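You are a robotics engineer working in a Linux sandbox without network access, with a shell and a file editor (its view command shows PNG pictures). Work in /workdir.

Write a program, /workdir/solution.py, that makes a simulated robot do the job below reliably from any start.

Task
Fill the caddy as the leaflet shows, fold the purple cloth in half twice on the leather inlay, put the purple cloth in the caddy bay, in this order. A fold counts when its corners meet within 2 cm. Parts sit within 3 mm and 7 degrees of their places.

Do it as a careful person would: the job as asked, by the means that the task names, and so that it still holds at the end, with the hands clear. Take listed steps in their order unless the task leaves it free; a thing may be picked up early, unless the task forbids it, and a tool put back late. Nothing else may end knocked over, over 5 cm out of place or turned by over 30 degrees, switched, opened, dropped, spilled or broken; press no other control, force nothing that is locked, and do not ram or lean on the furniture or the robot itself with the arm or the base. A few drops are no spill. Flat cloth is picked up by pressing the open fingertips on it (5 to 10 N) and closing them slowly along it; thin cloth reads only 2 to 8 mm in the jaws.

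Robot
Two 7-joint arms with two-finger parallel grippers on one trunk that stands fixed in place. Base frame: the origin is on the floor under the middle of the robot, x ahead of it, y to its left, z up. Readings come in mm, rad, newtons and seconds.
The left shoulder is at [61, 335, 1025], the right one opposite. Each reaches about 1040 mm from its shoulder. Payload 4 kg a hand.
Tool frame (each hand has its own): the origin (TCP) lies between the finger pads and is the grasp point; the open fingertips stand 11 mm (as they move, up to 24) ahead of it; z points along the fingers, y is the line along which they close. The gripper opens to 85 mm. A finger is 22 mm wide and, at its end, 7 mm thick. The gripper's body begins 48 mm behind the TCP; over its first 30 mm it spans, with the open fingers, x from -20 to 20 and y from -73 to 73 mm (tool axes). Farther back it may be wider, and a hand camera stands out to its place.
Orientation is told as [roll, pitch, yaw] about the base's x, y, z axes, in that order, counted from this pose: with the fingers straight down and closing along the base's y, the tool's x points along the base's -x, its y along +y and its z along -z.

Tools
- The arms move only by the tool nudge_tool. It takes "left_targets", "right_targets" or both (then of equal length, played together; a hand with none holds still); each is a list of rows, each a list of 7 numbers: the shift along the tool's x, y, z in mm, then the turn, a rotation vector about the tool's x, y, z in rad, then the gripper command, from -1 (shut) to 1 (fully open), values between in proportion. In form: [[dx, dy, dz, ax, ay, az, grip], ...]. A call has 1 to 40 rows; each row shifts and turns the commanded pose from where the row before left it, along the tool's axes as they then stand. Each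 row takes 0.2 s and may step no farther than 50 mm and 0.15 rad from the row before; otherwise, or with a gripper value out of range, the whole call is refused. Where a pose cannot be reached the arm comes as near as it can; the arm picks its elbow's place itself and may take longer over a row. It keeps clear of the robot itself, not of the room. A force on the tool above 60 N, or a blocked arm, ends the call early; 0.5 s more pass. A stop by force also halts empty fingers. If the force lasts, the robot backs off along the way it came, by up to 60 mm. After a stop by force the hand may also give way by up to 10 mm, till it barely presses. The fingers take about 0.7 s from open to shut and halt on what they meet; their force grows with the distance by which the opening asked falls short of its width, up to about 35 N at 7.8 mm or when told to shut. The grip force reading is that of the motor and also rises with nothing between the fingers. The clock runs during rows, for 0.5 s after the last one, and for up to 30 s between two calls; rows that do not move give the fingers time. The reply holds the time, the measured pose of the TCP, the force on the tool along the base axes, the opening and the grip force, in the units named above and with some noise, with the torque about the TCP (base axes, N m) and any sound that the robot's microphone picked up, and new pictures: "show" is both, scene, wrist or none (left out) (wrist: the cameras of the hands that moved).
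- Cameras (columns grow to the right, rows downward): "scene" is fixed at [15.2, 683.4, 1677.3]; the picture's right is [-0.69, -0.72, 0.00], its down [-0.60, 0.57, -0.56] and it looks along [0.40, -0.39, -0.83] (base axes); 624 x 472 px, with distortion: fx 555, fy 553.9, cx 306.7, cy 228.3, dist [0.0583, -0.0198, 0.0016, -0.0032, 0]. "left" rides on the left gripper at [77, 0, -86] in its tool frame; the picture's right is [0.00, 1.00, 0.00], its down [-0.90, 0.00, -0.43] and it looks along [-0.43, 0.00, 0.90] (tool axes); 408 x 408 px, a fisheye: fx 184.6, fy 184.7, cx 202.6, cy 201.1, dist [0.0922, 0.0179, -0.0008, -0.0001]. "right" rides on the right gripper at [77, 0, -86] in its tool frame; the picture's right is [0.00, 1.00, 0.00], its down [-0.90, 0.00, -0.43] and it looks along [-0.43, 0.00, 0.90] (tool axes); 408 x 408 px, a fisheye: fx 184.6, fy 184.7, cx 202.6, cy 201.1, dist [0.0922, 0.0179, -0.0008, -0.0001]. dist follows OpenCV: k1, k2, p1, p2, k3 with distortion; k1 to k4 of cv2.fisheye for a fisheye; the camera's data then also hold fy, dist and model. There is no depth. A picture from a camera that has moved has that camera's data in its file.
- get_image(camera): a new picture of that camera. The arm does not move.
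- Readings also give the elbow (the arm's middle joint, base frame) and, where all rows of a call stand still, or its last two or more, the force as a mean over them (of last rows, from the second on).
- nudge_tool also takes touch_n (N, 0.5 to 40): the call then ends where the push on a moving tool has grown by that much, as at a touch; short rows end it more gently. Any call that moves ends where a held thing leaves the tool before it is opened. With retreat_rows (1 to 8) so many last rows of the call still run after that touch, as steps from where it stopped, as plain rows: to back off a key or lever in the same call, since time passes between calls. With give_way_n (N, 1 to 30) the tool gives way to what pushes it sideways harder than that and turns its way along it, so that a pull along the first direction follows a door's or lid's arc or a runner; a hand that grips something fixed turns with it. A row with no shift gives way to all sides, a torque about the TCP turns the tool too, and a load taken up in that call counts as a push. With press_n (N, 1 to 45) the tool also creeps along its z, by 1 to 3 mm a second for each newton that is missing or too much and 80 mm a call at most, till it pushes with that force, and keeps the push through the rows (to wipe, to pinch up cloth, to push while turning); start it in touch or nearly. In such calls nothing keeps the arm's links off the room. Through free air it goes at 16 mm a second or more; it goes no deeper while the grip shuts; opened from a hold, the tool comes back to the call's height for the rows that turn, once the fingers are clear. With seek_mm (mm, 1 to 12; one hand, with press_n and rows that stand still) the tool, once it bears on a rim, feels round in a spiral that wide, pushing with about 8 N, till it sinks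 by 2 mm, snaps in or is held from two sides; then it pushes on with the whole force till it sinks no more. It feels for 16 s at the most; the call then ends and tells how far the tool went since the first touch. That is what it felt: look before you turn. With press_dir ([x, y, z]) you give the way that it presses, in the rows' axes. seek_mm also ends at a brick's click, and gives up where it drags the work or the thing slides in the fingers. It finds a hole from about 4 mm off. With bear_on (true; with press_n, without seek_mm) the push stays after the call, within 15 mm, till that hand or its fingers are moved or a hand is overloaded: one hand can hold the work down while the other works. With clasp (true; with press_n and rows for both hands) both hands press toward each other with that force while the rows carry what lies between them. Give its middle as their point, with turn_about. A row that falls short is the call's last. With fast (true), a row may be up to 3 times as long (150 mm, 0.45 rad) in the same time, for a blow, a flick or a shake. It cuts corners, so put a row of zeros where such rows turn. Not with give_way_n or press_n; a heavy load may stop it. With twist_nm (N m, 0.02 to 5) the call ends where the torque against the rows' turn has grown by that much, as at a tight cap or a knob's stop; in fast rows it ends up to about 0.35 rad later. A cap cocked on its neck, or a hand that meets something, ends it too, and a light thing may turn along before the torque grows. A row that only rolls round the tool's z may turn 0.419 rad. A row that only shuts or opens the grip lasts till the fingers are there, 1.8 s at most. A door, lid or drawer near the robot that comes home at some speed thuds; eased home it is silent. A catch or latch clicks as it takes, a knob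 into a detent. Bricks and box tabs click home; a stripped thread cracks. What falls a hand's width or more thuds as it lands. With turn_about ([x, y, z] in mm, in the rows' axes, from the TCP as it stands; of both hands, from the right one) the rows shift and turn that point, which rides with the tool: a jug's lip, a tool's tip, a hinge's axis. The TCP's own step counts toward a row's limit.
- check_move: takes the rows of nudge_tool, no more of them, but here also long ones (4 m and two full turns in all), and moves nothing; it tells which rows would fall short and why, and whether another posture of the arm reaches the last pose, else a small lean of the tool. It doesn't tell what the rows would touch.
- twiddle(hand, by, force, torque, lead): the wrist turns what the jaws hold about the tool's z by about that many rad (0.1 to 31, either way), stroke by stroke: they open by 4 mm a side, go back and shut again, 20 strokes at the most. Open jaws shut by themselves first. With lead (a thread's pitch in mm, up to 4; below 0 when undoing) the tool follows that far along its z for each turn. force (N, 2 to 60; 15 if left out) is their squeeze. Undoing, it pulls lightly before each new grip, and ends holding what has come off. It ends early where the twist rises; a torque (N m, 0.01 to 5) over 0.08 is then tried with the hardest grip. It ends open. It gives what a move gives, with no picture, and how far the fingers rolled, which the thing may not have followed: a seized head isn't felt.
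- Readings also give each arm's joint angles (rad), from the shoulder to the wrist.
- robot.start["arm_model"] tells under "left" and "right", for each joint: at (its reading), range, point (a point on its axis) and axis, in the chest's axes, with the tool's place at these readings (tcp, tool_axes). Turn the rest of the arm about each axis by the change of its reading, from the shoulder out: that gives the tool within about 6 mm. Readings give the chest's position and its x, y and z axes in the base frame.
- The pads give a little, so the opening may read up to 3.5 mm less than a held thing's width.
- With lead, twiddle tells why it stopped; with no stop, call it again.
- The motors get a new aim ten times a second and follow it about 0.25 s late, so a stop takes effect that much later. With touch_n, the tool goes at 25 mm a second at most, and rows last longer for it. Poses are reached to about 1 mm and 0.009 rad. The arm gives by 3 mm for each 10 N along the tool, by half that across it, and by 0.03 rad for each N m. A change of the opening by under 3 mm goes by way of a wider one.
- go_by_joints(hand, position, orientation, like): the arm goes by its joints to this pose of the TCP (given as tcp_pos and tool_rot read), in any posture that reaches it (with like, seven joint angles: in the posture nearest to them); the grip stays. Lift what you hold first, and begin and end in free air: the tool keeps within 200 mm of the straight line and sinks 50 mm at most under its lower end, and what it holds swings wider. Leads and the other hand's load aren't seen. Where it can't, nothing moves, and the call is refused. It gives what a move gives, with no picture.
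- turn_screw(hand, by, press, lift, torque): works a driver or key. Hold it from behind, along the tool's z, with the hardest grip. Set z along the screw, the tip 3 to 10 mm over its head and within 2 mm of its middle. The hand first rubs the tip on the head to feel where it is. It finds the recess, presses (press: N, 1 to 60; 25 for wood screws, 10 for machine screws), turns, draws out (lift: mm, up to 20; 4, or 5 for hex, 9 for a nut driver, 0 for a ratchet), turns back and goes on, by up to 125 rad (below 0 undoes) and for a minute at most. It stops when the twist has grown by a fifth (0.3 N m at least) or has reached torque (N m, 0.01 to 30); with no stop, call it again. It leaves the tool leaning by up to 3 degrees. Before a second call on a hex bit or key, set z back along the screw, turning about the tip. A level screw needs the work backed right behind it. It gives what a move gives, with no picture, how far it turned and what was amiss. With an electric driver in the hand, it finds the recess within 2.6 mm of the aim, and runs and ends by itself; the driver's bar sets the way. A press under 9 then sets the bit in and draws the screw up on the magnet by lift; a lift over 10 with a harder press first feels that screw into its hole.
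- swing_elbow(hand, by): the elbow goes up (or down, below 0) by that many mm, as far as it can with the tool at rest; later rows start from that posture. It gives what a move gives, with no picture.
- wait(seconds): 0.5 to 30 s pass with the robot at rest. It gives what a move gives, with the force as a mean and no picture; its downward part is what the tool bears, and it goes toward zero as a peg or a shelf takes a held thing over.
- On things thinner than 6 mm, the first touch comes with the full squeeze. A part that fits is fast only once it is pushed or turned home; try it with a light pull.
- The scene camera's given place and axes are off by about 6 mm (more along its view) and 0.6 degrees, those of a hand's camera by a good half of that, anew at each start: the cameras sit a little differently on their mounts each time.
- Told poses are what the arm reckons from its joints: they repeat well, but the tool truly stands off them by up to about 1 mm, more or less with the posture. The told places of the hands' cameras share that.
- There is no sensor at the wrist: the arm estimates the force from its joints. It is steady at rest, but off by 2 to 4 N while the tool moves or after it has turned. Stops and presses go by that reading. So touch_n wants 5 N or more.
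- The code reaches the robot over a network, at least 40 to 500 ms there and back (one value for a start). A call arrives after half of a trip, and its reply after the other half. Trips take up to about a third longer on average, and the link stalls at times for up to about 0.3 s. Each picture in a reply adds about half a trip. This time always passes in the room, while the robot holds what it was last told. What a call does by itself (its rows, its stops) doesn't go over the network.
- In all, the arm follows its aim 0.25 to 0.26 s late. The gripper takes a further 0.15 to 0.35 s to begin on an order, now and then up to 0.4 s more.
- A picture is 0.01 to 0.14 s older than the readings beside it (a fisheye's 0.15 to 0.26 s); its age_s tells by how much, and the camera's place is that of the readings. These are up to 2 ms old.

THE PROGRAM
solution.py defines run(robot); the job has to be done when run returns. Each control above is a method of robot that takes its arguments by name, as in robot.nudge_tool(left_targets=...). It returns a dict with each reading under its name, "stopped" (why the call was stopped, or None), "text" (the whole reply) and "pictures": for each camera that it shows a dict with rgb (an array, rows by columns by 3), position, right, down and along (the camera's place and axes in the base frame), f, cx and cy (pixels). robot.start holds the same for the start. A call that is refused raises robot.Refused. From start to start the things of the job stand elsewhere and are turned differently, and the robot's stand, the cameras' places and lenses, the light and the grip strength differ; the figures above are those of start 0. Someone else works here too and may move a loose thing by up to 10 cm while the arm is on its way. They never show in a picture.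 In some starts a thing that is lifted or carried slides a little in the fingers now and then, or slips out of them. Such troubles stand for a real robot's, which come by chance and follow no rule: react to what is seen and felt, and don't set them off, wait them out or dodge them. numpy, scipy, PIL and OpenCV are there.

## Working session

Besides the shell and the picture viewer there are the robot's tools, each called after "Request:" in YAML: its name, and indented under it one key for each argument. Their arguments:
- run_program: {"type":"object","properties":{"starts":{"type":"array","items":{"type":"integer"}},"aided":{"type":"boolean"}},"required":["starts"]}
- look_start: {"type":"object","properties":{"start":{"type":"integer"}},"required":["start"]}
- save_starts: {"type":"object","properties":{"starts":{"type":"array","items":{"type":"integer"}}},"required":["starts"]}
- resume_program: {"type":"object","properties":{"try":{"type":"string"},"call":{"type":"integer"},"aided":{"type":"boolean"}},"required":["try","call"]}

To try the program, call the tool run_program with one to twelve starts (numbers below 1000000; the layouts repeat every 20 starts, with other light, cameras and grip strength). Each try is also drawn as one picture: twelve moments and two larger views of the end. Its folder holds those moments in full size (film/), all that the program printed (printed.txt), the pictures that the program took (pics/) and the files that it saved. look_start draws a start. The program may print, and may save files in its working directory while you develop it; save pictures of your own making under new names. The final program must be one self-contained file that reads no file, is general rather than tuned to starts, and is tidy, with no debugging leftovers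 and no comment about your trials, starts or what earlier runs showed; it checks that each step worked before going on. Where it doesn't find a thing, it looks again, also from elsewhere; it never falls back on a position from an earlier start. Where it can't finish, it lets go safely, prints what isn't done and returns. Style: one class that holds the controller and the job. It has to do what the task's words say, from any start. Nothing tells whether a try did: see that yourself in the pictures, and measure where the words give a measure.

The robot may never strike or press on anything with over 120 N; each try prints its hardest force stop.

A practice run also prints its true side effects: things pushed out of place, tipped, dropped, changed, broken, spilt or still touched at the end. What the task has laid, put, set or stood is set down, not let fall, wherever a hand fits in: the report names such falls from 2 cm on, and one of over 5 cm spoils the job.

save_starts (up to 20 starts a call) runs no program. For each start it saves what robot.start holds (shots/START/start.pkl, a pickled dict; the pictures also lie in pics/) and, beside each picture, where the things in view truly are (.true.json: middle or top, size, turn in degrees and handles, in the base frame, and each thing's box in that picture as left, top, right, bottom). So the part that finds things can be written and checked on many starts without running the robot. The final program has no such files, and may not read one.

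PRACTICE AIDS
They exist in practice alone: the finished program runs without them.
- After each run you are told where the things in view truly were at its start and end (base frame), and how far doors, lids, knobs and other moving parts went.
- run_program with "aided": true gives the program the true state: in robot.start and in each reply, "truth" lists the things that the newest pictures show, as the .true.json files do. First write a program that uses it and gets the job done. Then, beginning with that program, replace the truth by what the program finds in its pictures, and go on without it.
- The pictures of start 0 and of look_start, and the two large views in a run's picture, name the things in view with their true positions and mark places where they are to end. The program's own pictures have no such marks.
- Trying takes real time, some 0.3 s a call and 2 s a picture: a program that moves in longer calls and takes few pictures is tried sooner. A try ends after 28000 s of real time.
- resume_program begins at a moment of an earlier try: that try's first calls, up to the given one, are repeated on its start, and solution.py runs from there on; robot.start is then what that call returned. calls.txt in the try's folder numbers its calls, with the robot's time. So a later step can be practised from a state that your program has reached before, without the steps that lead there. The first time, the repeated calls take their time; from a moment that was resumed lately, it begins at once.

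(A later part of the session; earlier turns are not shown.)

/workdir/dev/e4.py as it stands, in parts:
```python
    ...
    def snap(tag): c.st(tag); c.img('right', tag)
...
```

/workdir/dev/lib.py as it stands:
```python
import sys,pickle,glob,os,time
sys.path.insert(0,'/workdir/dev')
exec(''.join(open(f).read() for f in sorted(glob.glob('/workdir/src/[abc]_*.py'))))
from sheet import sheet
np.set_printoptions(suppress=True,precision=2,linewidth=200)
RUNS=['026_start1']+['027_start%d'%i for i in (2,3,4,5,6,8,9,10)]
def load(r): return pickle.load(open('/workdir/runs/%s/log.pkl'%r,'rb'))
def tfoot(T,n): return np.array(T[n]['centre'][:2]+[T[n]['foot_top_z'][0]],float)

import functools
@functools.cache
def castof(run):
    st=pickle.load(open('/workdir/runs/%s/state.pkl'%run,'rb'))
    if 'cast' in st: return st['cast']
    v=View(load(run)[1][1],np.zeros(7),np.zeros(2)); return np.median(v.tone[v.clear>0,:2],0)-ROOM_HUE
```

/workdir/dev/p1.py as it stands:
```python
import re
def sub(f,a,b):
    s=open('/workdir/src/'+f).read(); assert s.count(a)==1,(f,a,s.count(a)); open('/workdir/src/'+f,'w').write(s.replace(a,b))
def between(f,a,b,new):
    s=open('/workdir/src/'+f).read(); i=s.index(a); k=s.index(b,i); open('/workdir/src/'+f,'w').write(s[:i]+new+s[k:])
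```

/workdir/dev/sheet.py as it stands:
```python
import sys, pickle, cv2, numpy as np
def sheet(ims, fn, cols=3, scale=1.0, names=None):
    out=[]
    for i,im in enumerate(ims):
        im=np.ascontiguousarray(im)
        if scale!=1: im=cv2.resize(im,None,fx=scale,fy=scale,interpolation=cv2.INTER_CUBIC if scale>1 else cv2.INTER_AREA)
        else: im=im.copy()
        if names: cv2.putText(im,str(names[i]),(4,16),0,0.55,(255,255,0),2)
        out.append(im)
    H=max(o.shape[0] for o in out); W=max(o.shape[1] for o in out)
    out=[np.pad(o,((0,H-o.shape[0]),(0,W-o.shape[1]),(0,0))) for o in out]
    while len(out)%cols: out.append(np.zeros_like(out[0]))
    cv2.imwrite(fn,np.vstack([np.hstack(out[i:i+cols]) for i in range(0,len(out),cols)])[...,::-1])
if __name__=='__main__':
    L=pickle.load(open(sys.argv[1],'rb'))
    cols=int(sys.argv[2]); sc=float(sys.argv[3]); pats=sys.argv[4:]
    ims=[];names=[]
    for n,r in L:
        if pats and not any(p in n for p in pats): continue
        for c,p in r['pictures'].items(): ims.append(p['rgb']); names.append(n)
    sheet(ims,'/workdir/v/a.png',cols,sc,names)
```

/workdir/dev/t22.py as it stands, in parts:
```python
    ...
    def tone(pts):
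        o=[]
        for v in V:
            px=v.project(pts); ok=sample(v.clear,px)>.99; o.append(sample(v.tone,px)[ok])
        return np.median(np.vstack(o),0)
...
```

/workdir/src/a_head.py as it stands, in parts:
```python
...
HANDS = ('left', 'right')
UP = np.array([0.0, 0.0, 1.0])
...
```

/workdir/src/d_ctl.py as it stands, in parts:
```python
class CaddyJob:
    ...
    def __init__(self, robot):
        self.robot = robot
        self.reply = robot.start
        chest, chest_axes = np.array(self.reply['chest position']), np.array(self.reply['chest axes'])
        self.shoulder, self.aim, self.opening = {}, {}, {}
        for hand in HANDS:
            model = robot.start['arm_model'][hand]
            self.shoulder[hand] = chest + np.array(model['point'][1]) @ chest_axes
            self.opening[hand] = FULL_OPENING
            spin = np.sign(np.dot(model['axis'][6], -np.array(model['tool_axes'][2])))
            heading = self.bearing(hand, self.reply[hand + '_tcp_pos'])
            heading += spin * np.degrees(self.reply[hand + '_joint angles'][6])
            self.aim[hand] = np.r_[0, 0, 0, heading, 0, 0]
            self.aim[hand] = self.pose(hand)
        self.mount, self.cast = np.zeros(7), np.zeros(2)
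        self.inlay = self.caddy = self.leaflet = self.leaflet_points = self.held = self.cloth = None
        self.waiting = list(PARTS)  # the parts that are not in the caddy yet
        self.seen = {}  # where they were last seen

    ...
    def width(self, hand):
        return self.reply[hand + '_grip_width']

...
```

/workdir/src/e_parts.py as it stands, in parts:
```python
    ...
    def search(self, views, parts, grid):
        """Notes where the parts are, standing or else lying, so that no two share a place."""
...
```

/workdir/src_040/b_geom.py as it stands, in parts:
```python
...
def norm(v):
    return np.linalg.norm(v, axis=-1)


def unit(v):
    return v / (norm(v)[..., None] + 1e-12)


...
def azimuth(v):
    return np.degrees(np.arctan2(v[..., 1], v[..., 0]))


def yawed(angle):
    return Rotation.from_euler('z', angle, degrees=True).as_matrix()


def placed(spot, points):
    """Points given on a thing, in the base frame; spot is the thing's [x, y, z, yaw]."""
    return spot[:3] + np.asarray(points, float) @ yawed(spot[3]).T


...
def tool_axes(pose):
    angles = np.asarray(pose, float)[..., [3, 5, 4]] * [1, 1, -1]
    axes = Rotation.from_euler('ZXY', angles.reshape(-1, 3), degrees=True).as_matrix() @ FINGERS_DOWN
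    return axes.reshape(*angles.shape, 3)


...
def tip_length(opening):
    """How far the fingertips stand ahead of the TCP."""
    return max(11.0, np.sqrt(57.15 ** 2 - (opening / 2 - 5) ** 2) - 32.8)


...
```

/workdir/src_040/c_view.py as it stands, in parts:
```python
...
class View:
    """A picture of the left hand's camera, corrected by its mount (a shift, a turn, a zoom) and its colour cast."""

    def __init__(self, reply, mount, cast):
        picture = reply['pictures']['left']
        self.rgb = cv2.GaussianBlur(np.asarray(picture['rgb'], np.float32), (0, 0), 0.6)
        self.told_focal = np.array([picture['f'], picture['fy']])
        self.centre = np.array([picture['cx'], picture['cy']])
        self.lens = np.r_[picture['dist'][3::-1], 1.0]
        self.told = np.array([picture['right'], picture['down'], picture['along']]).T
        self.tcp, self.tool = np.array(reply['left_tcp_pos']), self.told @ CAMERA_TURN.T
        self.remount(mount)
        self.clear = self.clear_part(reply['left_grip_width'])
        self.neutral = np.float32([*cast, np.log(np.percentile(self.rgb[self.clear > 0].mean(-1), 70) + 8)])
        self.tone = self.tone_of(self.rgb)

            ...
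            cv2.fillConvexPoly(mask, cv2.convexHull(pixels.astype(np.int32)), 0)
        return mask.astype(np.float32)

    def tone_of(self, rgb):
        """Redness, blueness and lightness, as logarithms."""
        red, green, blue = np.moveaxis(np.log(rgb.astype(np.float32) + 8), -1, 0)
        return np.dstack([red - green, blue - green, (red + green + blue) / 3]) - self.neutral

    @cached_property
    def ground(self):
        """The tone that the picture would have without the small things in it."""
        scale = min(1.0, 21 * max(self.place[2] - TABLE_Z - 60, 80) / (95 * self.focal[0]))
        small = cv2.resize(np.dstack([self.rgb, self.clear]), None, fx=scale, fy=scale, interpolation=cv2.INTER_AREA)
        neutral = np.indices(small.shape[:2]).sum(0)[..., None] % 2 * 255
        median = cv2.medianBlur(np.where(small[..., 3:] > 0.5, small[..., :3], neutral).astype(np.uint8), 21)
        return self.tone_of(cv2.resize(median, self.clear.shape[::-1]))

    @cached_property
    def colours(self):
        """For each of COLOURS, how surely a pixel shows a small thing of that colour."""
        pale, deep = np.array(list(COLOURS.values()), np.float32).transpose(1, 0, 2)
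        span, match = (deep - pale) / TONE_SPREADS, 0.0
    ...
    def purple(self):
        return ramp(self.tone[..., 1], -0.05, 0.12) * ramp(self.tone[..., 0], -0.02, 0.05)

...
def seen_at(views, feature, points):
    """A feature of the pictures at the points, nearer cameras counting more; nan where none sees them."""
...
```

View /workdir/v/a.png

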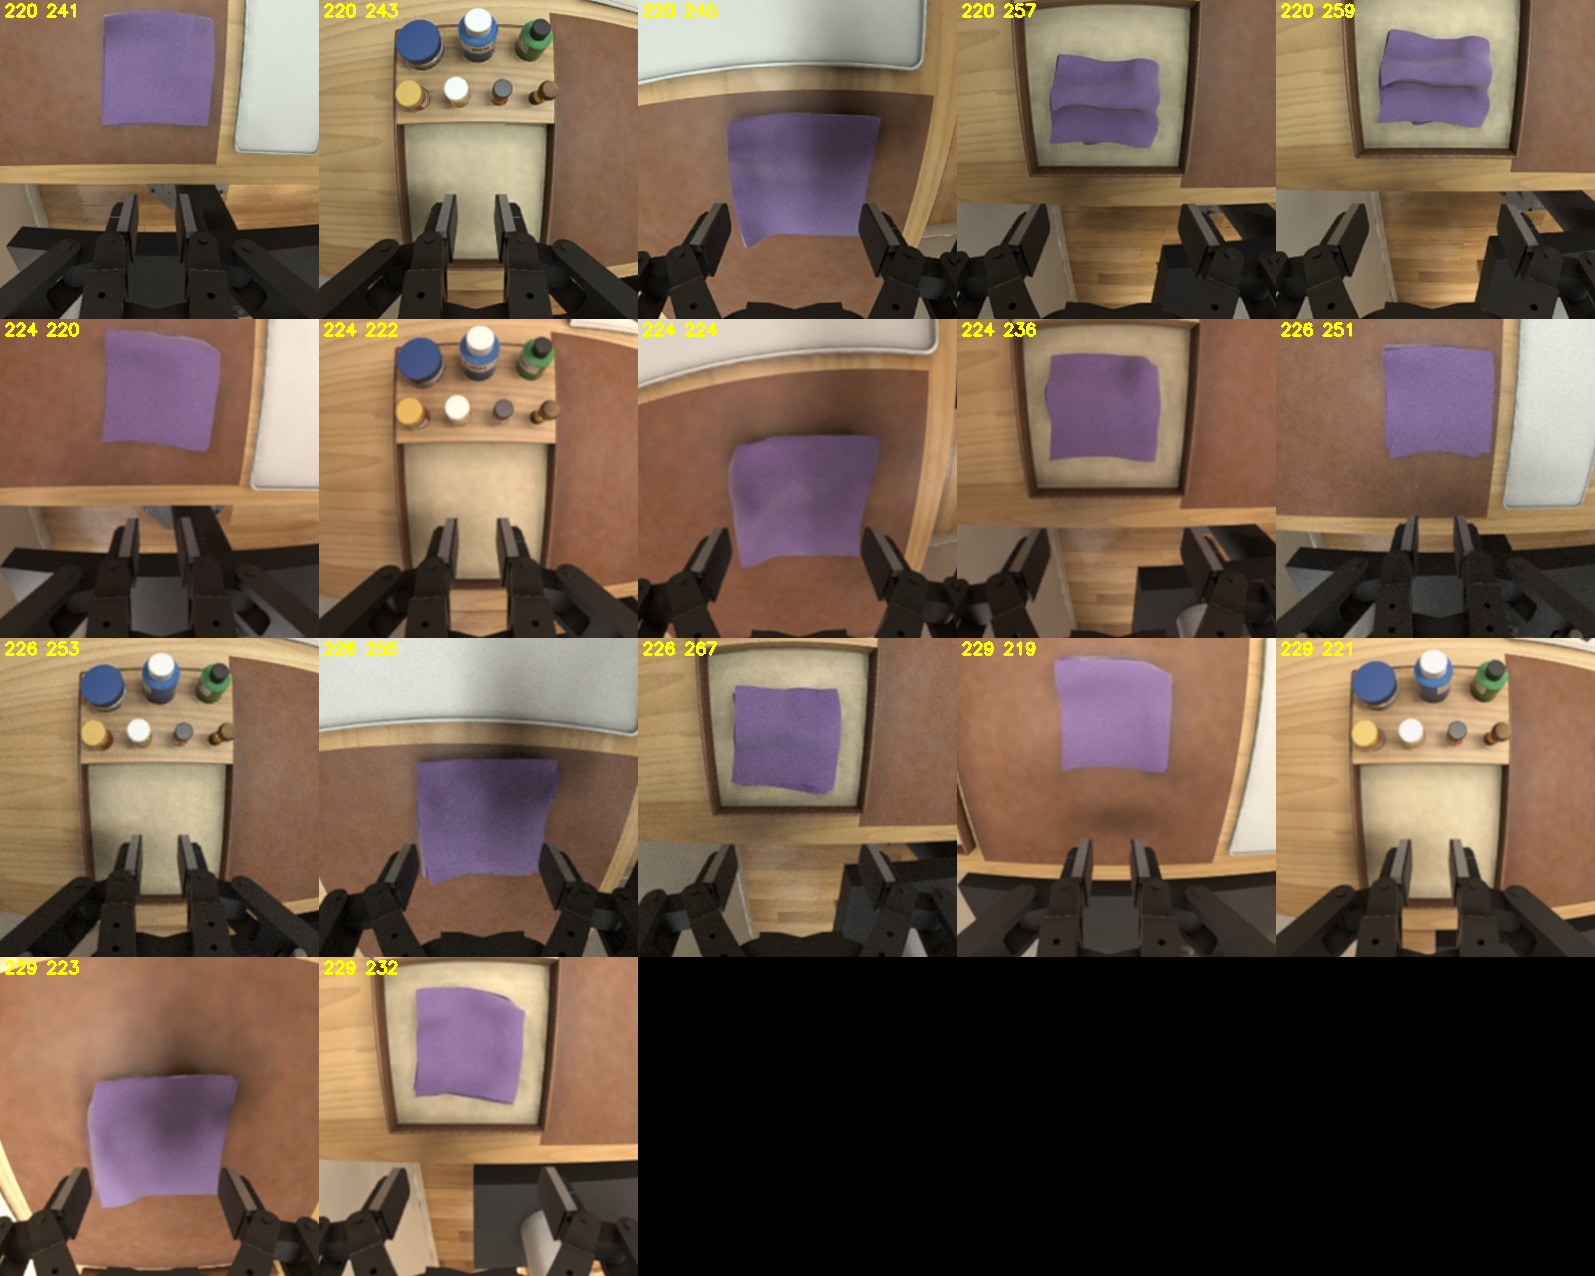

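```bash
cd /workdir && cat > dev/t32.py <<'P'
exec(open('/workdir/dev/lib.py').read())
import re
for run in sorted(sum([glob.glob('/workdir/runs/%s_*'%r) for r in sys.argv[1:]],[])):
    S=pickle.load(open(run+'/snap.pkl','rb')); L=pickle.load(open(run+'/log.pkl','rb')); notes=open(run+'/notes.txt').read()
    flat=[r for t,r in L if t.startswith('move/fold_cloth') and norm(np.diff(np.array(r['T']['purple cloth']['own_corners'])[[0,3]],axis=0))>200]
    if not flat: continue
    r=flat[-1]; C=np.array(r['T']['purple cloth']['own_corners']); n=r['n']
    k=max(m for m in range(n,n+9) if m in S and pickle.loads(S[m])['opening']['left']==44 and pickle.loads(S[m])['opening']['right']==44)
    aim=pickle.loads(S[k])['aim']; o=[]
    for h,(a,b) in (('left',(0,3)),('right',(1,2))):
        tip=aim[h][:3]+tip_length(44)*tool_axes(aim[h])[:,2]; u=unit(C[b]-C[a]); v=np.cross(UP,u)
        o+=[(tip-(C[a]+C[b])/2)@u,(tip-(C[a]+C[b])/2)@v]
    m=re.search(r'top-bottom (L \[.*?\] R \[.*?\])',notes); w=re.search(r'(?:pk pinched \d+|rub \d+.*?) (w .*?)(?:across|tips|\n)',notes)
    print(run[-12:],np.round(o,1),m and m.group(1),w and w.group(1))
P
python dev/t32.py 040 046 079 080 081
```

```text
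040_start152 [ -0.7 -13.   -4.2   5. ] None w [2.5, 4.0] 
040_start153 [ -1.4 -11.9  -2.8   3.2] None w [2.0, 2.0] 
040_start155 [ -1.  -12.   -3.9   4.1] None w [2.8, 2.4] 
040_start159 [ -2.4 -12.9  -6.5   4.4] None w [2.1, 2.1] 
046_start201 [  0.8 -13.4   1.3   3.7] L [-2 -2  2] R [ 3 -1  1] w [1.9, 1.9]
046_start202 [  0.2 -12.6  -0.2   4.1] None w [1.3, 1.9]
046_start203 [ -0.1 -11.9   1.1   3.2] L [ 21 -11   1] R [  3 -11   1] w [2.3, 2.3]
046_start204 [ -0.2 -11.6  -3.5   4.3] L [-5 -1  2] R [ 3 -1  1] w [2.0, 3.5]
046_start205 [  1.  -13.9  -0.    2.4] L [-1 -3  2] R [ 3 -2  1] w [2.1, 2.4]
046_start206 [  0.9 -12.4  -0.7   3.3] L [ 9 -4  2] R [ 3 -3  1] w [1.5, 3.5]
079_start153 [ -5.2 -11.6  -6.4   3.6] L [ 8 -2 -1] R [ 3 -3  0] w 2.0 2.3 along [-108 -106  112  105] 
080_start153 [-10.2 -11.5 -11.5   3.2] L [-22   0  -1] R [-31   1  -1] w 2.0 2.0 along [-94 -93 124 121] 
081_start220 [ -1.9 -12.3  -5.8   4.5] L [ 7 -5 -1] R [11 -4  0] w 2.1 3.7 along [-112 -105  112  104] 
081_start221 [ -2.9 -12.8  -5.6   3.9] L [ 8 10 -1] R [-29  11  -1] w 2.0 2.0 along [-109  -93  125  103] 
081_start222 [ -2.4 -10.2  -3.9   6.7] L [ 8 -3 -1] R [ 4 -1  0] w 2.0 2.0 along [-108 -106  110  104] 
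081_start223 [ -2.  -12.   -4.2   4.7] L [ 6 -4 -1] R [ 3 -3  0] w 1.9 2.9 along [-112 -104  112  105] 
081_start224 [ -4.7 -11.5  -6.4   4.8] L [ 8 -5 -1] R [ 6 -3  0] w 2.1 2.1 along [-108 -106  112  105] 
081_start225 [ -2.5 -12.6  -5.5   3.6] L [ 7 -3 -1] R [ 2 -3 -1] w 2.0 2.0 along [-111 -106  110  104] 
081_start226 [ -2.2 -12.1  -5.8   3. ] L [ 7 -3 -1] R [ 4 -2  0] w 2.2 2.2 along [-110 -108  109  105] 
081_start227 [ -3.3 -13.   -6.3   3.7] L [-5 -8 -1] R [ 3 -8 -1] w 1.9 2.4 along [ -91 -105  112  102] 
081_start229 [ -3.4 -12.7  -5.8   4.4] L [ 7 -2 -1] R [ 3 -2  0] w 2.0 2.0 along [-110 -104  112  105] 
081_start230 [ -3.1 -12.4  -6.3   4.1] L [ 9 -4 -1] R [ 2 -2  0] w 2.3 2.3 along [-111 -106  109  105] 
081_start231 [ -1.9 -12.2  -5.1   4.9] L [ 7 -2 -1] R [ 4 -2  0] w 2.0 2.0 along [-108 -106  112  104] 
```

```bash
cd /workdir && python - <<'P'
exec(open('/workdir/dev/p1.py').read())
sub('c_view.py',"""A picture of the left hand's camera,""","""A picture of a hand's camera,""")
sub('c_view.py',"def __init__(self, reply, mount, cast):\n        picture = reply['pictures']['left']","def __init__(self, reply, mount, cast, hand='left'):\n        picture = reply['pictures'][hand]")
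sub('c_view.py',"reply['left_tcp_pos']","reply[hand + '_tcp_pos']")
sub('c_view.py',"reply['left_grip_width']","reply[hand + '_grip_width']")
s=open('src/c_xcloth.py').read()
s+='''

def side_middle(view, pick, across):
    """How far ahead of the pinched line the middle of the cloth lies, in a band beside one hand."""
    ahead = np.arange(-150.0, 151)
    band = np.array([placed(pick, np.outer(ahead, [1, 0, 0]) + [0, across - np.sign(across) * inward, -2])
                     for inward in (20, 25, 30)])
    blueness = np.nan_to_num(seen_at([view], 'blueness', band), nan=-0.3).mean(0)
    rise = np.convolve(blueness, [1, 1, 1, 0, -1, -1, -1], 'same') * (abs(abs(ahead) - 112) < 33)
    return (ahead[(rise * (ahead < 0)).argmax()] + ahead[(rise * (ahead > 0)).argmin()]) / 2
'''
open('src/c_xcloth.py','w').write(s)
sub('c_view.py',"    @cached_property\n    def purple(self):","    @cached_property\n    def blueness(self):\n        return self.tone[..., 1].copy()\n\n    @cached_property\n    def purple(self):")
P
sed -n 120,124p src/c_view.py; cat > dev/t33.py <<'P'
exec(open('/workdir/dev/lib.py').read())
for run in sorted(sum([glob.glob('/workdir/runs/%s_*'%r) for r in sys.argv[1:]],[])):
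    st=pickle.load(open(run+'/state.pkl','rb')); S=pickle.load(open(run+'/snap.pkl','rb')); L=pickle.load(open(run+'/log.pkl','rb')); out=[]
    for t,r in [x for x in L if 'pk' in x[0]][:2]:
        aim=pickle.loads(S[r['n']])['aim']; tips={h:aim[h][:3]+tip_length(0)*tool_axes(aim[h])[:,2] for h in HANDS}
        d=tips['left']-tips['right']; pick=np.r_[(tips['left']+tips['right'])[:2]/2,744,azimuth(d)-90,0]; half=norm(d[:2])/2
        C=(np.array(r['T']['purple cloth']['own_corners'])-pick[:3])@yawed(pick[3])
        m=[side_middle(View(r,st['mount'],st['cast']),pick,half),side_middle(View(r,np.zeros(7),np.zeros(2),'right'),pick,-half)]
        tr=[(C[0,0]+C[3,0])/2,(C[1,0]+C[2,0])/2] if half>90 else [np.nan,(C[:,0].min()+C[:,0].max())/2]
        out.append('%s true %s'%(np.round(m,1),np.round(tr,1)))
    print(run[-3:],*out)
P
python dev/t33.py 079 080 081
```

```text
    """A feature of the pictures at the points, nearer cameras counting more; nan where none sees them."""
    total = weights = 0.0
    for view in views:
        pixels = view.project(points)
        weight = (sample(view.clear, pixels) > 0.99) / norm(points - view.place) ** 3
153 [3. 1.] true [-1.6  2.6] [1.5 5.5] true [nan 2.2]
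153 [17. 13.] true [13.1 15.1] [0.5 2. ] true [ nan -0.6]
220 [1.5 6.5] true [-3.7  3.4] [0.5 1.5] true [nan 3.3]
221 [ 4.  15.5] true [-3.4 16. ] [ 3.5 -1. ] true [nan 0.4]
222 [ 3.  -0.5] true [-1.7  1.9] [  3.5 -12.5] true [nan 7.2]
223 [3. 1.] true [-3.7  4.2] [0.5 3.5] true [ nan -1.5]
224 [3. 1.] true [-1.6  2.8] [2.5 5.5] true [nan 1.7]
225 [2. 5.] true [-3.1  1.6] [-2.  -9.5] true [ nan -6.5]
226 [2. 5.] true [-2.6  0.8] [ 2.  -3.5] true [ nan -1.7]
227 [10.5  4.5] true [5.7 3.6] [0.  0.5] true [ nan -3.5]
228
229 [1.5 3. ] true [-2.5  3.8] [ 3.  -0.5] true [ nan -2.1]
230 [2.5 3. ] true [-3.   1.4] [ 0.  -4.5] true [ nan -3.3]
231 [3.5 4. ] true [-1.8  2.7] [ -1.  -15.5] true [ nan -5.4]
```

```bash
cd /workdir; cat mk.sh; wc -l src/* dev/wrap.py; cat src/a_head.py
```

```text
#!/bin/bash
# mk.sh [devmain [run call]...]
cd /workdir; if [ -n "$1" ]; then cat src/[a-z]_*.py dev/wrap.py dev/$1.py > solution.py; else cat src/[a-z]_*.py > solution.py; fi
if [ -n "$2" ]; then shift; python - "$@" >> solution.py <<'P'
import sys,pickle,base64,os
a=sys.argv[1:]; S=[]
for r,n in zip(a[::2],a[1::2]):
    S.append((base64.b64encode(pickle.load(open('runs/'+r+'/snap.pkl','rb'))[int(n)]),int(n)))
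print('\nSTATE=%r'%S)
P
fi
python -c "import ast;ast.parse(open('solution.py').read())"; python -m pyflakes solution.py 2>/dev/null | head
   95 src/a_head.py
  111 src/b_geom.py
  229 src/c_view.py
  111 src/c_wparts.py
   64 src/c_xcloth.py
  145 src/d_ctl.py
  286 src/e_parts.py
  242 src/f_cloth.py
  119 dev/wrap.py
 1402 total
"""Fills the silver care caddy, folds the cloth twice and puts it in the caddy's bay.

Lengths are in mm and angles in degrees. A pose is [x, y, z, heading, tilt, roll]: the TCP, the way
that the hand camera stands out, how far the camera is raised, and the roll about the heading.
"""
from collections import namedtuple
from functools import cached_property
from itertools import product
from types import SimpleNamespace

import cv2
import numpy as np
from scipy.optimize import least_squares, minimize
from scipy.spatial.transform import Rotation

HANDS = ('left', 'right')
UP = np.array([0.0, 0.0, 1.0])
CORNERS = np.array([(-1.0, -1, 0), (1, -1, 0), (1, 1, 0), (-1, 1, 0)])

# Robot
UPPER_ARM, FOREARM, HAND_LENGTH, FULL_OPENING = 421.0, 314.0, 309.5, 85.0
EASY_JOINTS = [-0.3, 0.5, -0.6, 1.6, 0.3, 1.15, -0.5]
HOME = {'left': np.array([430.0, 330, 1060, 0, 10, 0]), 'right': np.array([400.0, -520, 1060, 0, 10, 0])}
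FINGERS_DOWN = np.diag([1.0, -1.0, -1.0])
CAMERA_PLACE = np.array([77.0, 0.0, -87.0])
CAMERA_TURN = Rotation.from_euler('xyz', [-25.47, 0, 90], degrees=True).as_matrix()

# Things of the job
TABLE_Z, CLEAR_Z = 740.0, 870.0  # with its TCP at CLEAR_Z a hand passes over every part
WORK_MIDDLE, WORK_HALF = np.array([520.0, 150.0, TABLE_Z]), np.array([340.0, 560.0])
INLAY_SIDE, CLOTH_SIDE = 370.0, 250.0
SIDE_ROOM = 480.0  # the left wrist goes no farther than this to the left of the inlay's middle
LEAFLET_WIDTH, LEAFLET_HEIGHT, LEAFLET_LEAN = 420.0, 265.0, 135.0
CADDY_SIZE, CADDY_HEIGHT, HOLE_DEPTH = np.array([312.0, 194.0]), 27.5, 23.0
BAY_MIDDLE, BAY_SIZE = np.array([-56.5, 0.0]), np.array([182.0, 187.0])

# Each colour ranges from a pale tone to a deep one: redness, blueness and lightness, as in View.tone_of.
# Glossy black takes its hue from what it mirrors.
COLOURS = {
    'white': ((0.0, 0.0, 0.5), (0.1, -0.12, -0.3)), 'black': ((0.05, -0.08, -0.7), (0.1, -0.16, -1.7)),
    'green': ((-0.17, -0.32, -0.4), (-0.45, -0.58, -1.3)), 'blue': ((-0.12, 0.24, -0.4), (-0.3, 0.48, -1.2)),
    'ochre': ((0.25, -0.58, -0.35), (0.3, -1.15, -0.95)), 'yellow': ((0.1, -0.44, 0.25), (0.24, -0.68, -0.55)),
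    'brown': ((0.24, -0.3, -0.3), (0.3, -0.45, -1.3)), 'orange': ((0.45, -0.38, -0.4), (0.68, -0.95, -1.0)),
    'red': ((0.56, -0.14, -0.7), (1.05, -0.45, -1.35)), 'glossy': ((0.2, -0.1, -1.25), (0.2, -0.1, -1.7)),
    'brass': ((0.42, -0.4, -0.4), (0.25, -0.9, -0.6))}
TONE_SPREADS = np.array([(0.2, 0.3, 0.2) if name == 'glossy' else (0.08, 0.1, 0.25) for name in COLOURS], np.float32)
ROOM_HUE = np.array([0.2, -0.25])  # redness and blueness of the whole workplace, without a colour cast
CLOTH_GLOW = (0.05, 0.38, 0.0)  # what the cloth adds to the tone of a side that is lit from it

# A part is a stack of cylinders (from, to, radius, colour); its hole is (x, y, radius) on the caddy.
# The parts are listed as the leaflet has them: first the three large ones, then the four small ones.
Part = namedtuple('Part', 'name width height grip_at hole bands')
PARTS = (
    Part('silver dip jar', 48, 50, 46, (123.8, 59.5, 24.2), ((0, 37, 23.7, 'white'), (37, 48.5, 23.7, 'blue'))),
    Part('rinse bottle', 32, 74, 52, (125.8, -61.5, 16.3),
         ((0, 58, 15.7, 'green'), (58, 60, 13.7, 'green'), (60, 74, 8.75, 'black'))),
    Part('polish bottle', 38, 80, 58, (125.8, -3.0, 19.3),
         ((0, 64, 18.5, 'blue'), (64, 66.5, 14.8, 'blue'), (66.5, 79, 11.75, 'white'))),
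    Part('rouge stick', 27, 58, 50, (66.1, 65.4, 13.85), ((0, 41, 13, 'red'), (41, 57, 13.1, 'yellow'))),
    Part('wax stick', 19, 60, 50, (66.1, -26.8, 9.9), ((0, 46, 9.2, 'orange'), (46, 59, 9.1, 'black'))),
    Part('swab tube', 23, 64, 52, (66.1, 17.8, 11.85), ((0, 51, 11.1, 'ochre'), (51, 63, 11.1, 'white'))),
    Part('dusting brush', 19, 72, 60, (66.1, -68.5, 7.8),
         ((0, 38, 6.75, 'glossy'), (38, 51, 7.6, 'brass'), (51, 58, 7.6, 'brown'), (58, 69.5, 8.6, 'brown'))),
)
LABEL_DEPTH = 22.0  # a label may cover so much of the upper end of a part's body

# In a fold both hands pinch the cloth on its middle line, lift it until it hangs double and lay it down along
# a path of (ahead, up, roll). The roll lets the layers leave the fingers with little bend, so that they end level.
# start: where both arms lay it easily, and what is ahead; the left hand is on the left of that way.
# cameras: 1 for outward. shift and skew: of the pinched line from the middle line.
# size: of the folded cloth, along the way and across it.
Fold = namedtuple('Fold', 'start cameras shift skew size pinches path')
# A hand's pinch: whether the cloth is open on its side, how far in from the edge, and whether the hand rolls.
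Pinch = namedtuple('Pinch', 'open_side inset opening lean rolls')
FOLDS = (
    Fold((340, 200, 0), -1, -4.5, 0, (CLOTH_SIDE / 2, CLOTH_SIDE),
         {'left': Pinch(True, 9, 44, 10, True), 'right': Pinch(True, 9, 44, 10, False)},
         ((0, 125, 0), (0, 122, 0), (10, 115, 5), (60, 92, 15), (100, 65, 25), (135, 32, 28), (160, 12, 28),
          (170, 5, 28))),
    Fold((445, 290, -95), 1, 1, -1.3, (CLOTH_SIDE / 2, CLOTH_SIDE / 2),
         {'left': Pinch(False, 12, 44, 10, True), 'right': Pinch(True, -4.5, 44, 0, True)},
         ((0, 135, 15), (0, 122, 15), (20, 108, 20), (70, 90, 35), (115, 63, 50), (145, 32, 50), (170, 13, 50),
          (185, 5, 50))),
)
LEAST_LEAN = 10
CARRY_GRIPS = ((10, 7), (10, 0), (10, -7), (10, 3), (10, -3), (10, 10))
Grip = namedtuple('Grip', 'across camera lean rolls')  # a hand's place on the middle line, and how it stands there
Sighting = namedtuple('Sighting', 'foot axis score contrast')
Outline = namedtuple('Outline', 'corners border area')  # the cloth from above; its corners go anticlockwise
# How the left hand holds a part when that is upright: its tilt, and its TCP from the part's foot.
Hold = namedtuple('Hold', 'part tilt ahead up')


class Trouble(Exception):
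    """A step did not work out."""
```

```bash
cd /workdir; cat src/f_cloth.py
```

```text
    # ------------------------------------------------------------ folding the cloth

    def look_at_cloth(self, near=None, z=TABLE_Z + 3):
        """Measures the cloth from straight above; without a guess of its place, from high over the inlay first."""
        for _ in range(4):
            middle, height = (self.inlay[:3], 1000) if near is None else (near[:3], 900)
            self.cloth = find_cloth(self.look(camera_over(middle, height, [0, 0, 0])), middle, z)
            near = self.cloth and self.cloth.corners.mean(0)
            if self.cloth and height == 900 and norm((near - middle)[:2]) < 25:
                return self.cloth
        raise Trouble('the cloth is not in sight')

    def grip_poses(self, hand, grip, spots, opening=0.0):
        """A hand's poses while the middle of the pinched line is at the spots [x, y, z, way, roll]."""
        spots = np.atleast_2d(spots)
        points = spots[:, :3] + grip.across * toward(spots[:, 3] + 90)
        outward = grip.camera * np.sign(grip.across)
        headings = spots[:, 3] + 90 * outward
        headings += self.facing(hand, points[0], headings[0]) - headings[0]
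        tilts, rolls = np.full(len(spots), -grip.lean * grip.camera), spots[:, 4] * outward * grip.rolls
        return tips_at(points, np.c_[headings, tilts, rolls], opening)

    def grip_paths(self, grips, spots):
        return {hand: self.grip_poses(hand, grip, spots) for hand, grip in grips.items()}

    def lay_spots(self, fold, half, change=(0, 0, 0)):
        """The spots of a fold's path, as near to its start as they can be with all of the cloth on the inlay."""
        path = np.array(fold.path, float)
        start = np.insert(np.add(fold.start, change), 2, TABLE_Z + 1).astype(float)
        covered = placed(start, list(product(path[-1, 0] * np.array([0.2, 1.1]), (-half - 20, half + 20), [0])))
        covered = (covered - self.inlay[:3]) @ yawed(self.inlay[3])
        over = np.clip(covered, 5 - INLAY_SIDE / 2, INLAY_SIDE / 2 - 5) - covered
        start[:2] += (yawed(self.inlay[3]) @ (over.max(0) + over.min(0)))[:2]
        return np.c_[placed(start, path[:, [0, 0, 1]] * [1, 0, 1]), np.full(len(path), start[3]), path[:, 2]]

    def lift_spots(self, pick, lay):
        """The spots from the pinch straight up and over to the start of the path."""
        return np.vstack([pick + [0, 0, 12, 0, 0], np.linspace(np.r_[pick[:2], lay[0, 2], pick[3:]], lay[0], 4)])

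    def pinched_line(self, fold, points):
        """The spot halfway between the hands' points, and how far from it they are."""
        line = (points['left'] - points['right'])[:2]
        way = fold.start[2] + wrap(azimuth(line) - 90 - fold.start[2])
        return np.r_[(points['left'] + points['right'])[:2] / 2, TABLE_Z + 4, way, 0], norm(line) / 2

    def plan_pinch(self, fold):
        """The spot where the cloth is pinched, and each hand's grip, leaning outward no more than its reach asks."""
        pick, half = self.pinched_line(fold, pinch_points(self.cloth, fold))
        spots, grips = self.lift_spots(pick, self.lay_spots(fold, half)), {}
        for hand, side in zip(HANDS, (1, -1)):
            for lean in range(LEAST_LEAN, 36, 5):
                grips[hand] = Grip(side * half, fold.cameras, lean, fold.pinches[hand].rolls)
                if norm(wrist_of(self.grip_poses(hand, grips[hand], spots)) - self.shoulder[hand]).max() < 690:
                    break
        return pick, grips

    def plan_lay(self, fold, pick, grips):
        """A path for the fold that both arms can follow from where they are."""
        obstacles = self.obstacles(None)
        for change in sorted(product((0, -30, 30, 60), (0, -30, 30, -60), (0, -8, 8, -16)), key=lambda c: norm(np.multiply(c, [1, 1, 3]))):
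            lay = self.lay_spots(fold, abs(grips['left'].across), change)
            paths = self.grip_paths(grips, np.vstack([pick, self.lift_spots(pick, lay)[1:], lay[1:]]))
            if min(hand_clearance(path, 24, obstacles).min() for path in paths.values()) > 5 and self.in_reach(paths):
                return lay
        raise Trouble('the arms cannot lay the cloth down together')

    def rub(self, openings, force):
        """Presses the fingertips on the cloth and slides them slowly to these openings."""
        for _ in range(3):
            counts = {hand: max(1, int(abs(self.opening[hand] - last) / 3.7)) for hand, last in openings.items()}
            rows = np.arange(-5, max(counts.values()) + 1)
            paths = {hand: [np.r_[self.aim[hand], np.interp(row, (0, counts[hand]), (self.opening[hand], last))]
                            for row in rows] for hand, last in openings.items()}
            if self.move(paths, rest=3, press_n=force):
                return
            self.opening.update({hand: self.width(hand) for hand in openings})

    def leave(self, goals, step=20):
        """Takes open hands off the cloth, also where a call ends early because the cloth has left the fingers."""
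        return any(self.move({hand: [goal] for hand, goal in goals.items()}, step=step) for _ in range(3))

    def lift_hands(self, hands, by):
        self.leave({hand: raised(self.aim[hand], by) for hand in hands})

    def withdraw(self):
        """Takes both hands up and apart, and the right one out of the way."""
        apart = 60 * unit((self.aim['left'] - self.aim['right'])[:3] * [1, 1, 0])
        self.move({hand: [np.r_[self.aim[hand][:2] + side * apart[:2], CLEAR_Z + 30, self.aim[hand][3:5], 0]]
                   for hand, side in zip(HANDS, (1, -1))})
        pose = self.aim['right']
        self.go('right', np.r_[min(pose[0], 400), self.inlay[1] - 330, pose[2] + 40, pose[3:]])
        self.ease_arm('right', HOME['right'])

    def hover(self, fold, pick, grips):
        """Brings the hands to a little above their pinches; the right one comes in low, under the left arm."""
        near = self.grip_paths(grips, pick + [0, 0, 45, 0, 0])
        left, right = (np.r_[near[hand][0], fold.pinches[hand].opening] for hand in HANDS)
        apart = np.r_[25 * toward(pick[3] + 90), 0, 0, 0, 0]
        self.travel('left', np.r_[(left + apart)[:2], CLEAR_Z, left[3:]])
        self.travel('right', np.r_[min(right[0], 400), self.inlay[1] - 330, CLEAR_Z, right[3:]])
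        self.lift_elbow('right')
        self.go('right', np.r_[(right[:2] + self.aim['right'][:2]) / 2, right[2:]], right - apart)
        if not self.move(near):
            raise Trouble('the hands do not get to the cloth')

    def has_cloth(self, hands, least=0.7, most=8.0):
        return all(least <= self.width(hand) < most for hand in hands)

    def pinch(self, fold, pick, grips):
        """Pinches the cloth with both hands; tells whether it sits flat in both."""
        goals = {}
        for hand, pinch in fold.pinches.items():
            grip = grips[hand]._replace(lean=grips[hand].lean - LEAST_LEAN + pinch.lean)
            goals[hand] = self.grip_poses(hand, grip, pick, pinch.opening)[0]
        self.move({hand: [goal] for hand, goal in goals.items()}, step=15, rest=1)
        self.settle(goals)
        self.rub(dict.fromkeys(HANDS, 0), 9)
        if self.has_cloth(HANDS):
            return True
        self.rub({hand: pinch.opening + 10 for hand, pinch in fold.pinches.items()}, 4)
        self.lift_hands(HANDS, 50)
        return False

    def lay(self, fold, grips, lay):
        """Lifts the pinched cloth, lays it down double and lets go."""
        tips = {hand: self.pose(hand)[:3] + tip_length(0) * tool_axes(self.pose(hand))[:, 2] for hand in HANDS}
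        pick, half = self.pinched_line(fold, tips)
        grips = {hand: grip._replace(across=np.sign(grip.across) * (half - 0.5)) for hand, grip in grips.items()}
        for spots, rest in ((self.lift_spots(pick, lay), 2), (lay[1:], 0)):
            if not self.move(self.grip_paths(grips, spots), step=15, rest=rest) or not self.has_cloth(HANDS, 0.3):
                raise Trouble('the cloth was not laid down')
        self.set_jaws(HANDS, 24)
        slant = np.sin(np.radians(lay[-1, 4])) * toward(lay[-1, 3])
        for ahead, up in ((32, 25), (52, 70)):
            spots = {hand: lay[-1] + [*(ahead * slant * grip.rolls + up * UP), 0, -up * lay[-1, 4] / 250]
                     for hand, grip in grips.items()}
            self.leave({hand: self.grip_poses(hand, grips[hand], spots[hand])[0] for hand in HANDS}, step=12)

    def check_size(self, size, way):
        if abs(cloth_size(self.cloth, cloth_axis(self.cloth, way)) - size).max() > 30:
            raise Trouble('the cloth does not lie folded in half')

    def fold_cloth(self, fold):
        for _ in range(5):
            pick, grips = self.plan_pinch(fold)
            self.hover(fold, pick, grips)
            lay = self.plan_lay(fold, pick, grips)
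            if not has_moved(self.cloth, self.look()) and self.pinch(fold, pick, grips):
                break
            self.withdraw()
            self.look_at_cloth(pick)
        else:
            raise Trouble('the fingers do not get hold of the cloth')
        self.lay(fold, grips, lay)
        self.withdraw()
        self.look_at_cloth(0.75 * lay[-1] + 0.25 * lay[0])
        self.check_size(fold.size, lay[-1, 3])

    # ------------------------------------------------------------ the cloth into the bay

    def lies_in_bay(self):
        return (abs(((self.cloth.border - self.caddy[:3]) @ yawed(self.caddy[3]))[:, :2] - BAY_MIDDLE) < BAY_SIZE / 2).all()

    def pinch_middle(self, ahead, aside, opening=80, force=9):
        """Pinches the folded cloth near its middle; tells whether the jaws have shut on all of its layers."""
        way = cloth_axis(self.cloth, FOLDS[-1].start[2])
        point = placed(np.r_[self.cloth.corners.mean(0)[:2], TABLE_Z + 8, way], [ahead, aside, 0])
        goal = tips_at(point, [way, 0, 0], opening)
        self.travel('left', np.r_[raised(goal, 60), opening])
        if has_moved(self.cloth, self.look()):
            return False
        self.go('left', goal, step=15, rest=1)
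        self.settle({'left': goal})
        self.rub({'left': 0}, force)
        for roll in (35, -35, 35):
            if self.width('left') > 7:
                self.tip_ridge(np.r_[point[:2], TABLE_Z + 4], way, roll)
        if self.has_cloth(['left'], most=7):
            return True
        self.spread_out()
        return False

    def tip_ridge(self, point, way, roll):
        """Tips over a flat top of the gathered ridge, which holds the jaws apart, and shuts them again."""
        self.move({'left': [np.r_[tips_at(point, [way, 0, 0], 16), 16]]}, step=5, rest=3)
        self.move({'left': [tips_at(point, [way, 0, roll], 16)]}, step=8, rest=1)
        self.set_jaws(['left'], 0, rest=5)
        self.move({'left': [tips_at(point, [way, 0, 0])]}, step=8)

    def spread_out(self):
        """Lets go of the cloth so that the opening fingers smooth the pinch out of it."""
        self.rub({'left': 80}, 5)
        self.lift_hands(['left'], 100)

    def carry_cloth(self, ahead, aside):
        heading = self.aim['left'][3]
        heading += wrap(self.caddy[3] - heading, 90)
        bay = placed(self.caddy, [*BAY_MIDDLE, -HOLE_DEPTH])
        goal = tips_at(placed(np.r_[bay, heading], [ahead, aside, 11]), [heading, 0, 0])
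        self.lift_hands(['left'], 130)
        self.go('left', np.r_[goal[:2], self.aim['left'][2], goal[3:]], step=20, rest=2)
        self.go('left', goal, step=12)
        self.spread_out()

    def stow_cloth(self):
        self.find_holes(self.look(camera_over(placed(self.caddy, [20, 0, 0]), CLEAR_Z + 30, [0, 15, 0])))
        for ahead, aside in CARRY_GRIPS:
            if self.pinch_middle(ahead, aside):
                self.carry_cloth(ahead, aside)
            self.look_at_cloth(self.aim['left'], TABLE_Z + 6)
            if self.lies_in_bay():
                return self.check_size(FOLDS[-1].size, 0)
        raise Trouble('the cloth is not in the bay')

    # ------------------------------------------------------------ the whole job

    def let_go(self):
        """Sets down what the hands still hold and takes them up."""
        holding = [hand for hand in HANDS if self.opening[hand] == 0]
        if holding:
            self.move({hand: [raised(self.aim[hand], TABLE_Z + 25 - self.aim[hand][2])] for hand in holding},
                      step=10, touch_n=6)
            self.set_jaws(holding, min(FULL_OPENING, 25 + max(map(self.width, holding))))
        self.move({hand: [raised(self.aim[hand], max(0, CLEAR_Z + 30 - self.aim[hand][2]))] for hand in HANDS}, step=25)

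    def work(self):
        steps = [('find the inlay and the caddy', self.survey), ('fill the caddy', self.fill_caddy),
                 ('find the cloth', self.look_at_cloth), ('fold the cloth once', lambda: self.fold_cloth(FOLDS[0])),
                 ('fold it again', lambda: self.fold_cloth(FOLDS[1])), ('put it in the bay', self.stow_cloth)]
        try:
            while steps:
                steps[0][1]()
                del steps[0]
            print('The caddy is filled and the folded cloth lies in its bay.')
        except (Trouble, self.robot.Refused) as trouble:
            print(f"Stopped: {trouble}. Not done: {'; '.join(name for name, _ in steps)}.")
        self.let_go()


def run(robot):
    CaddyJob(robot).work()
```

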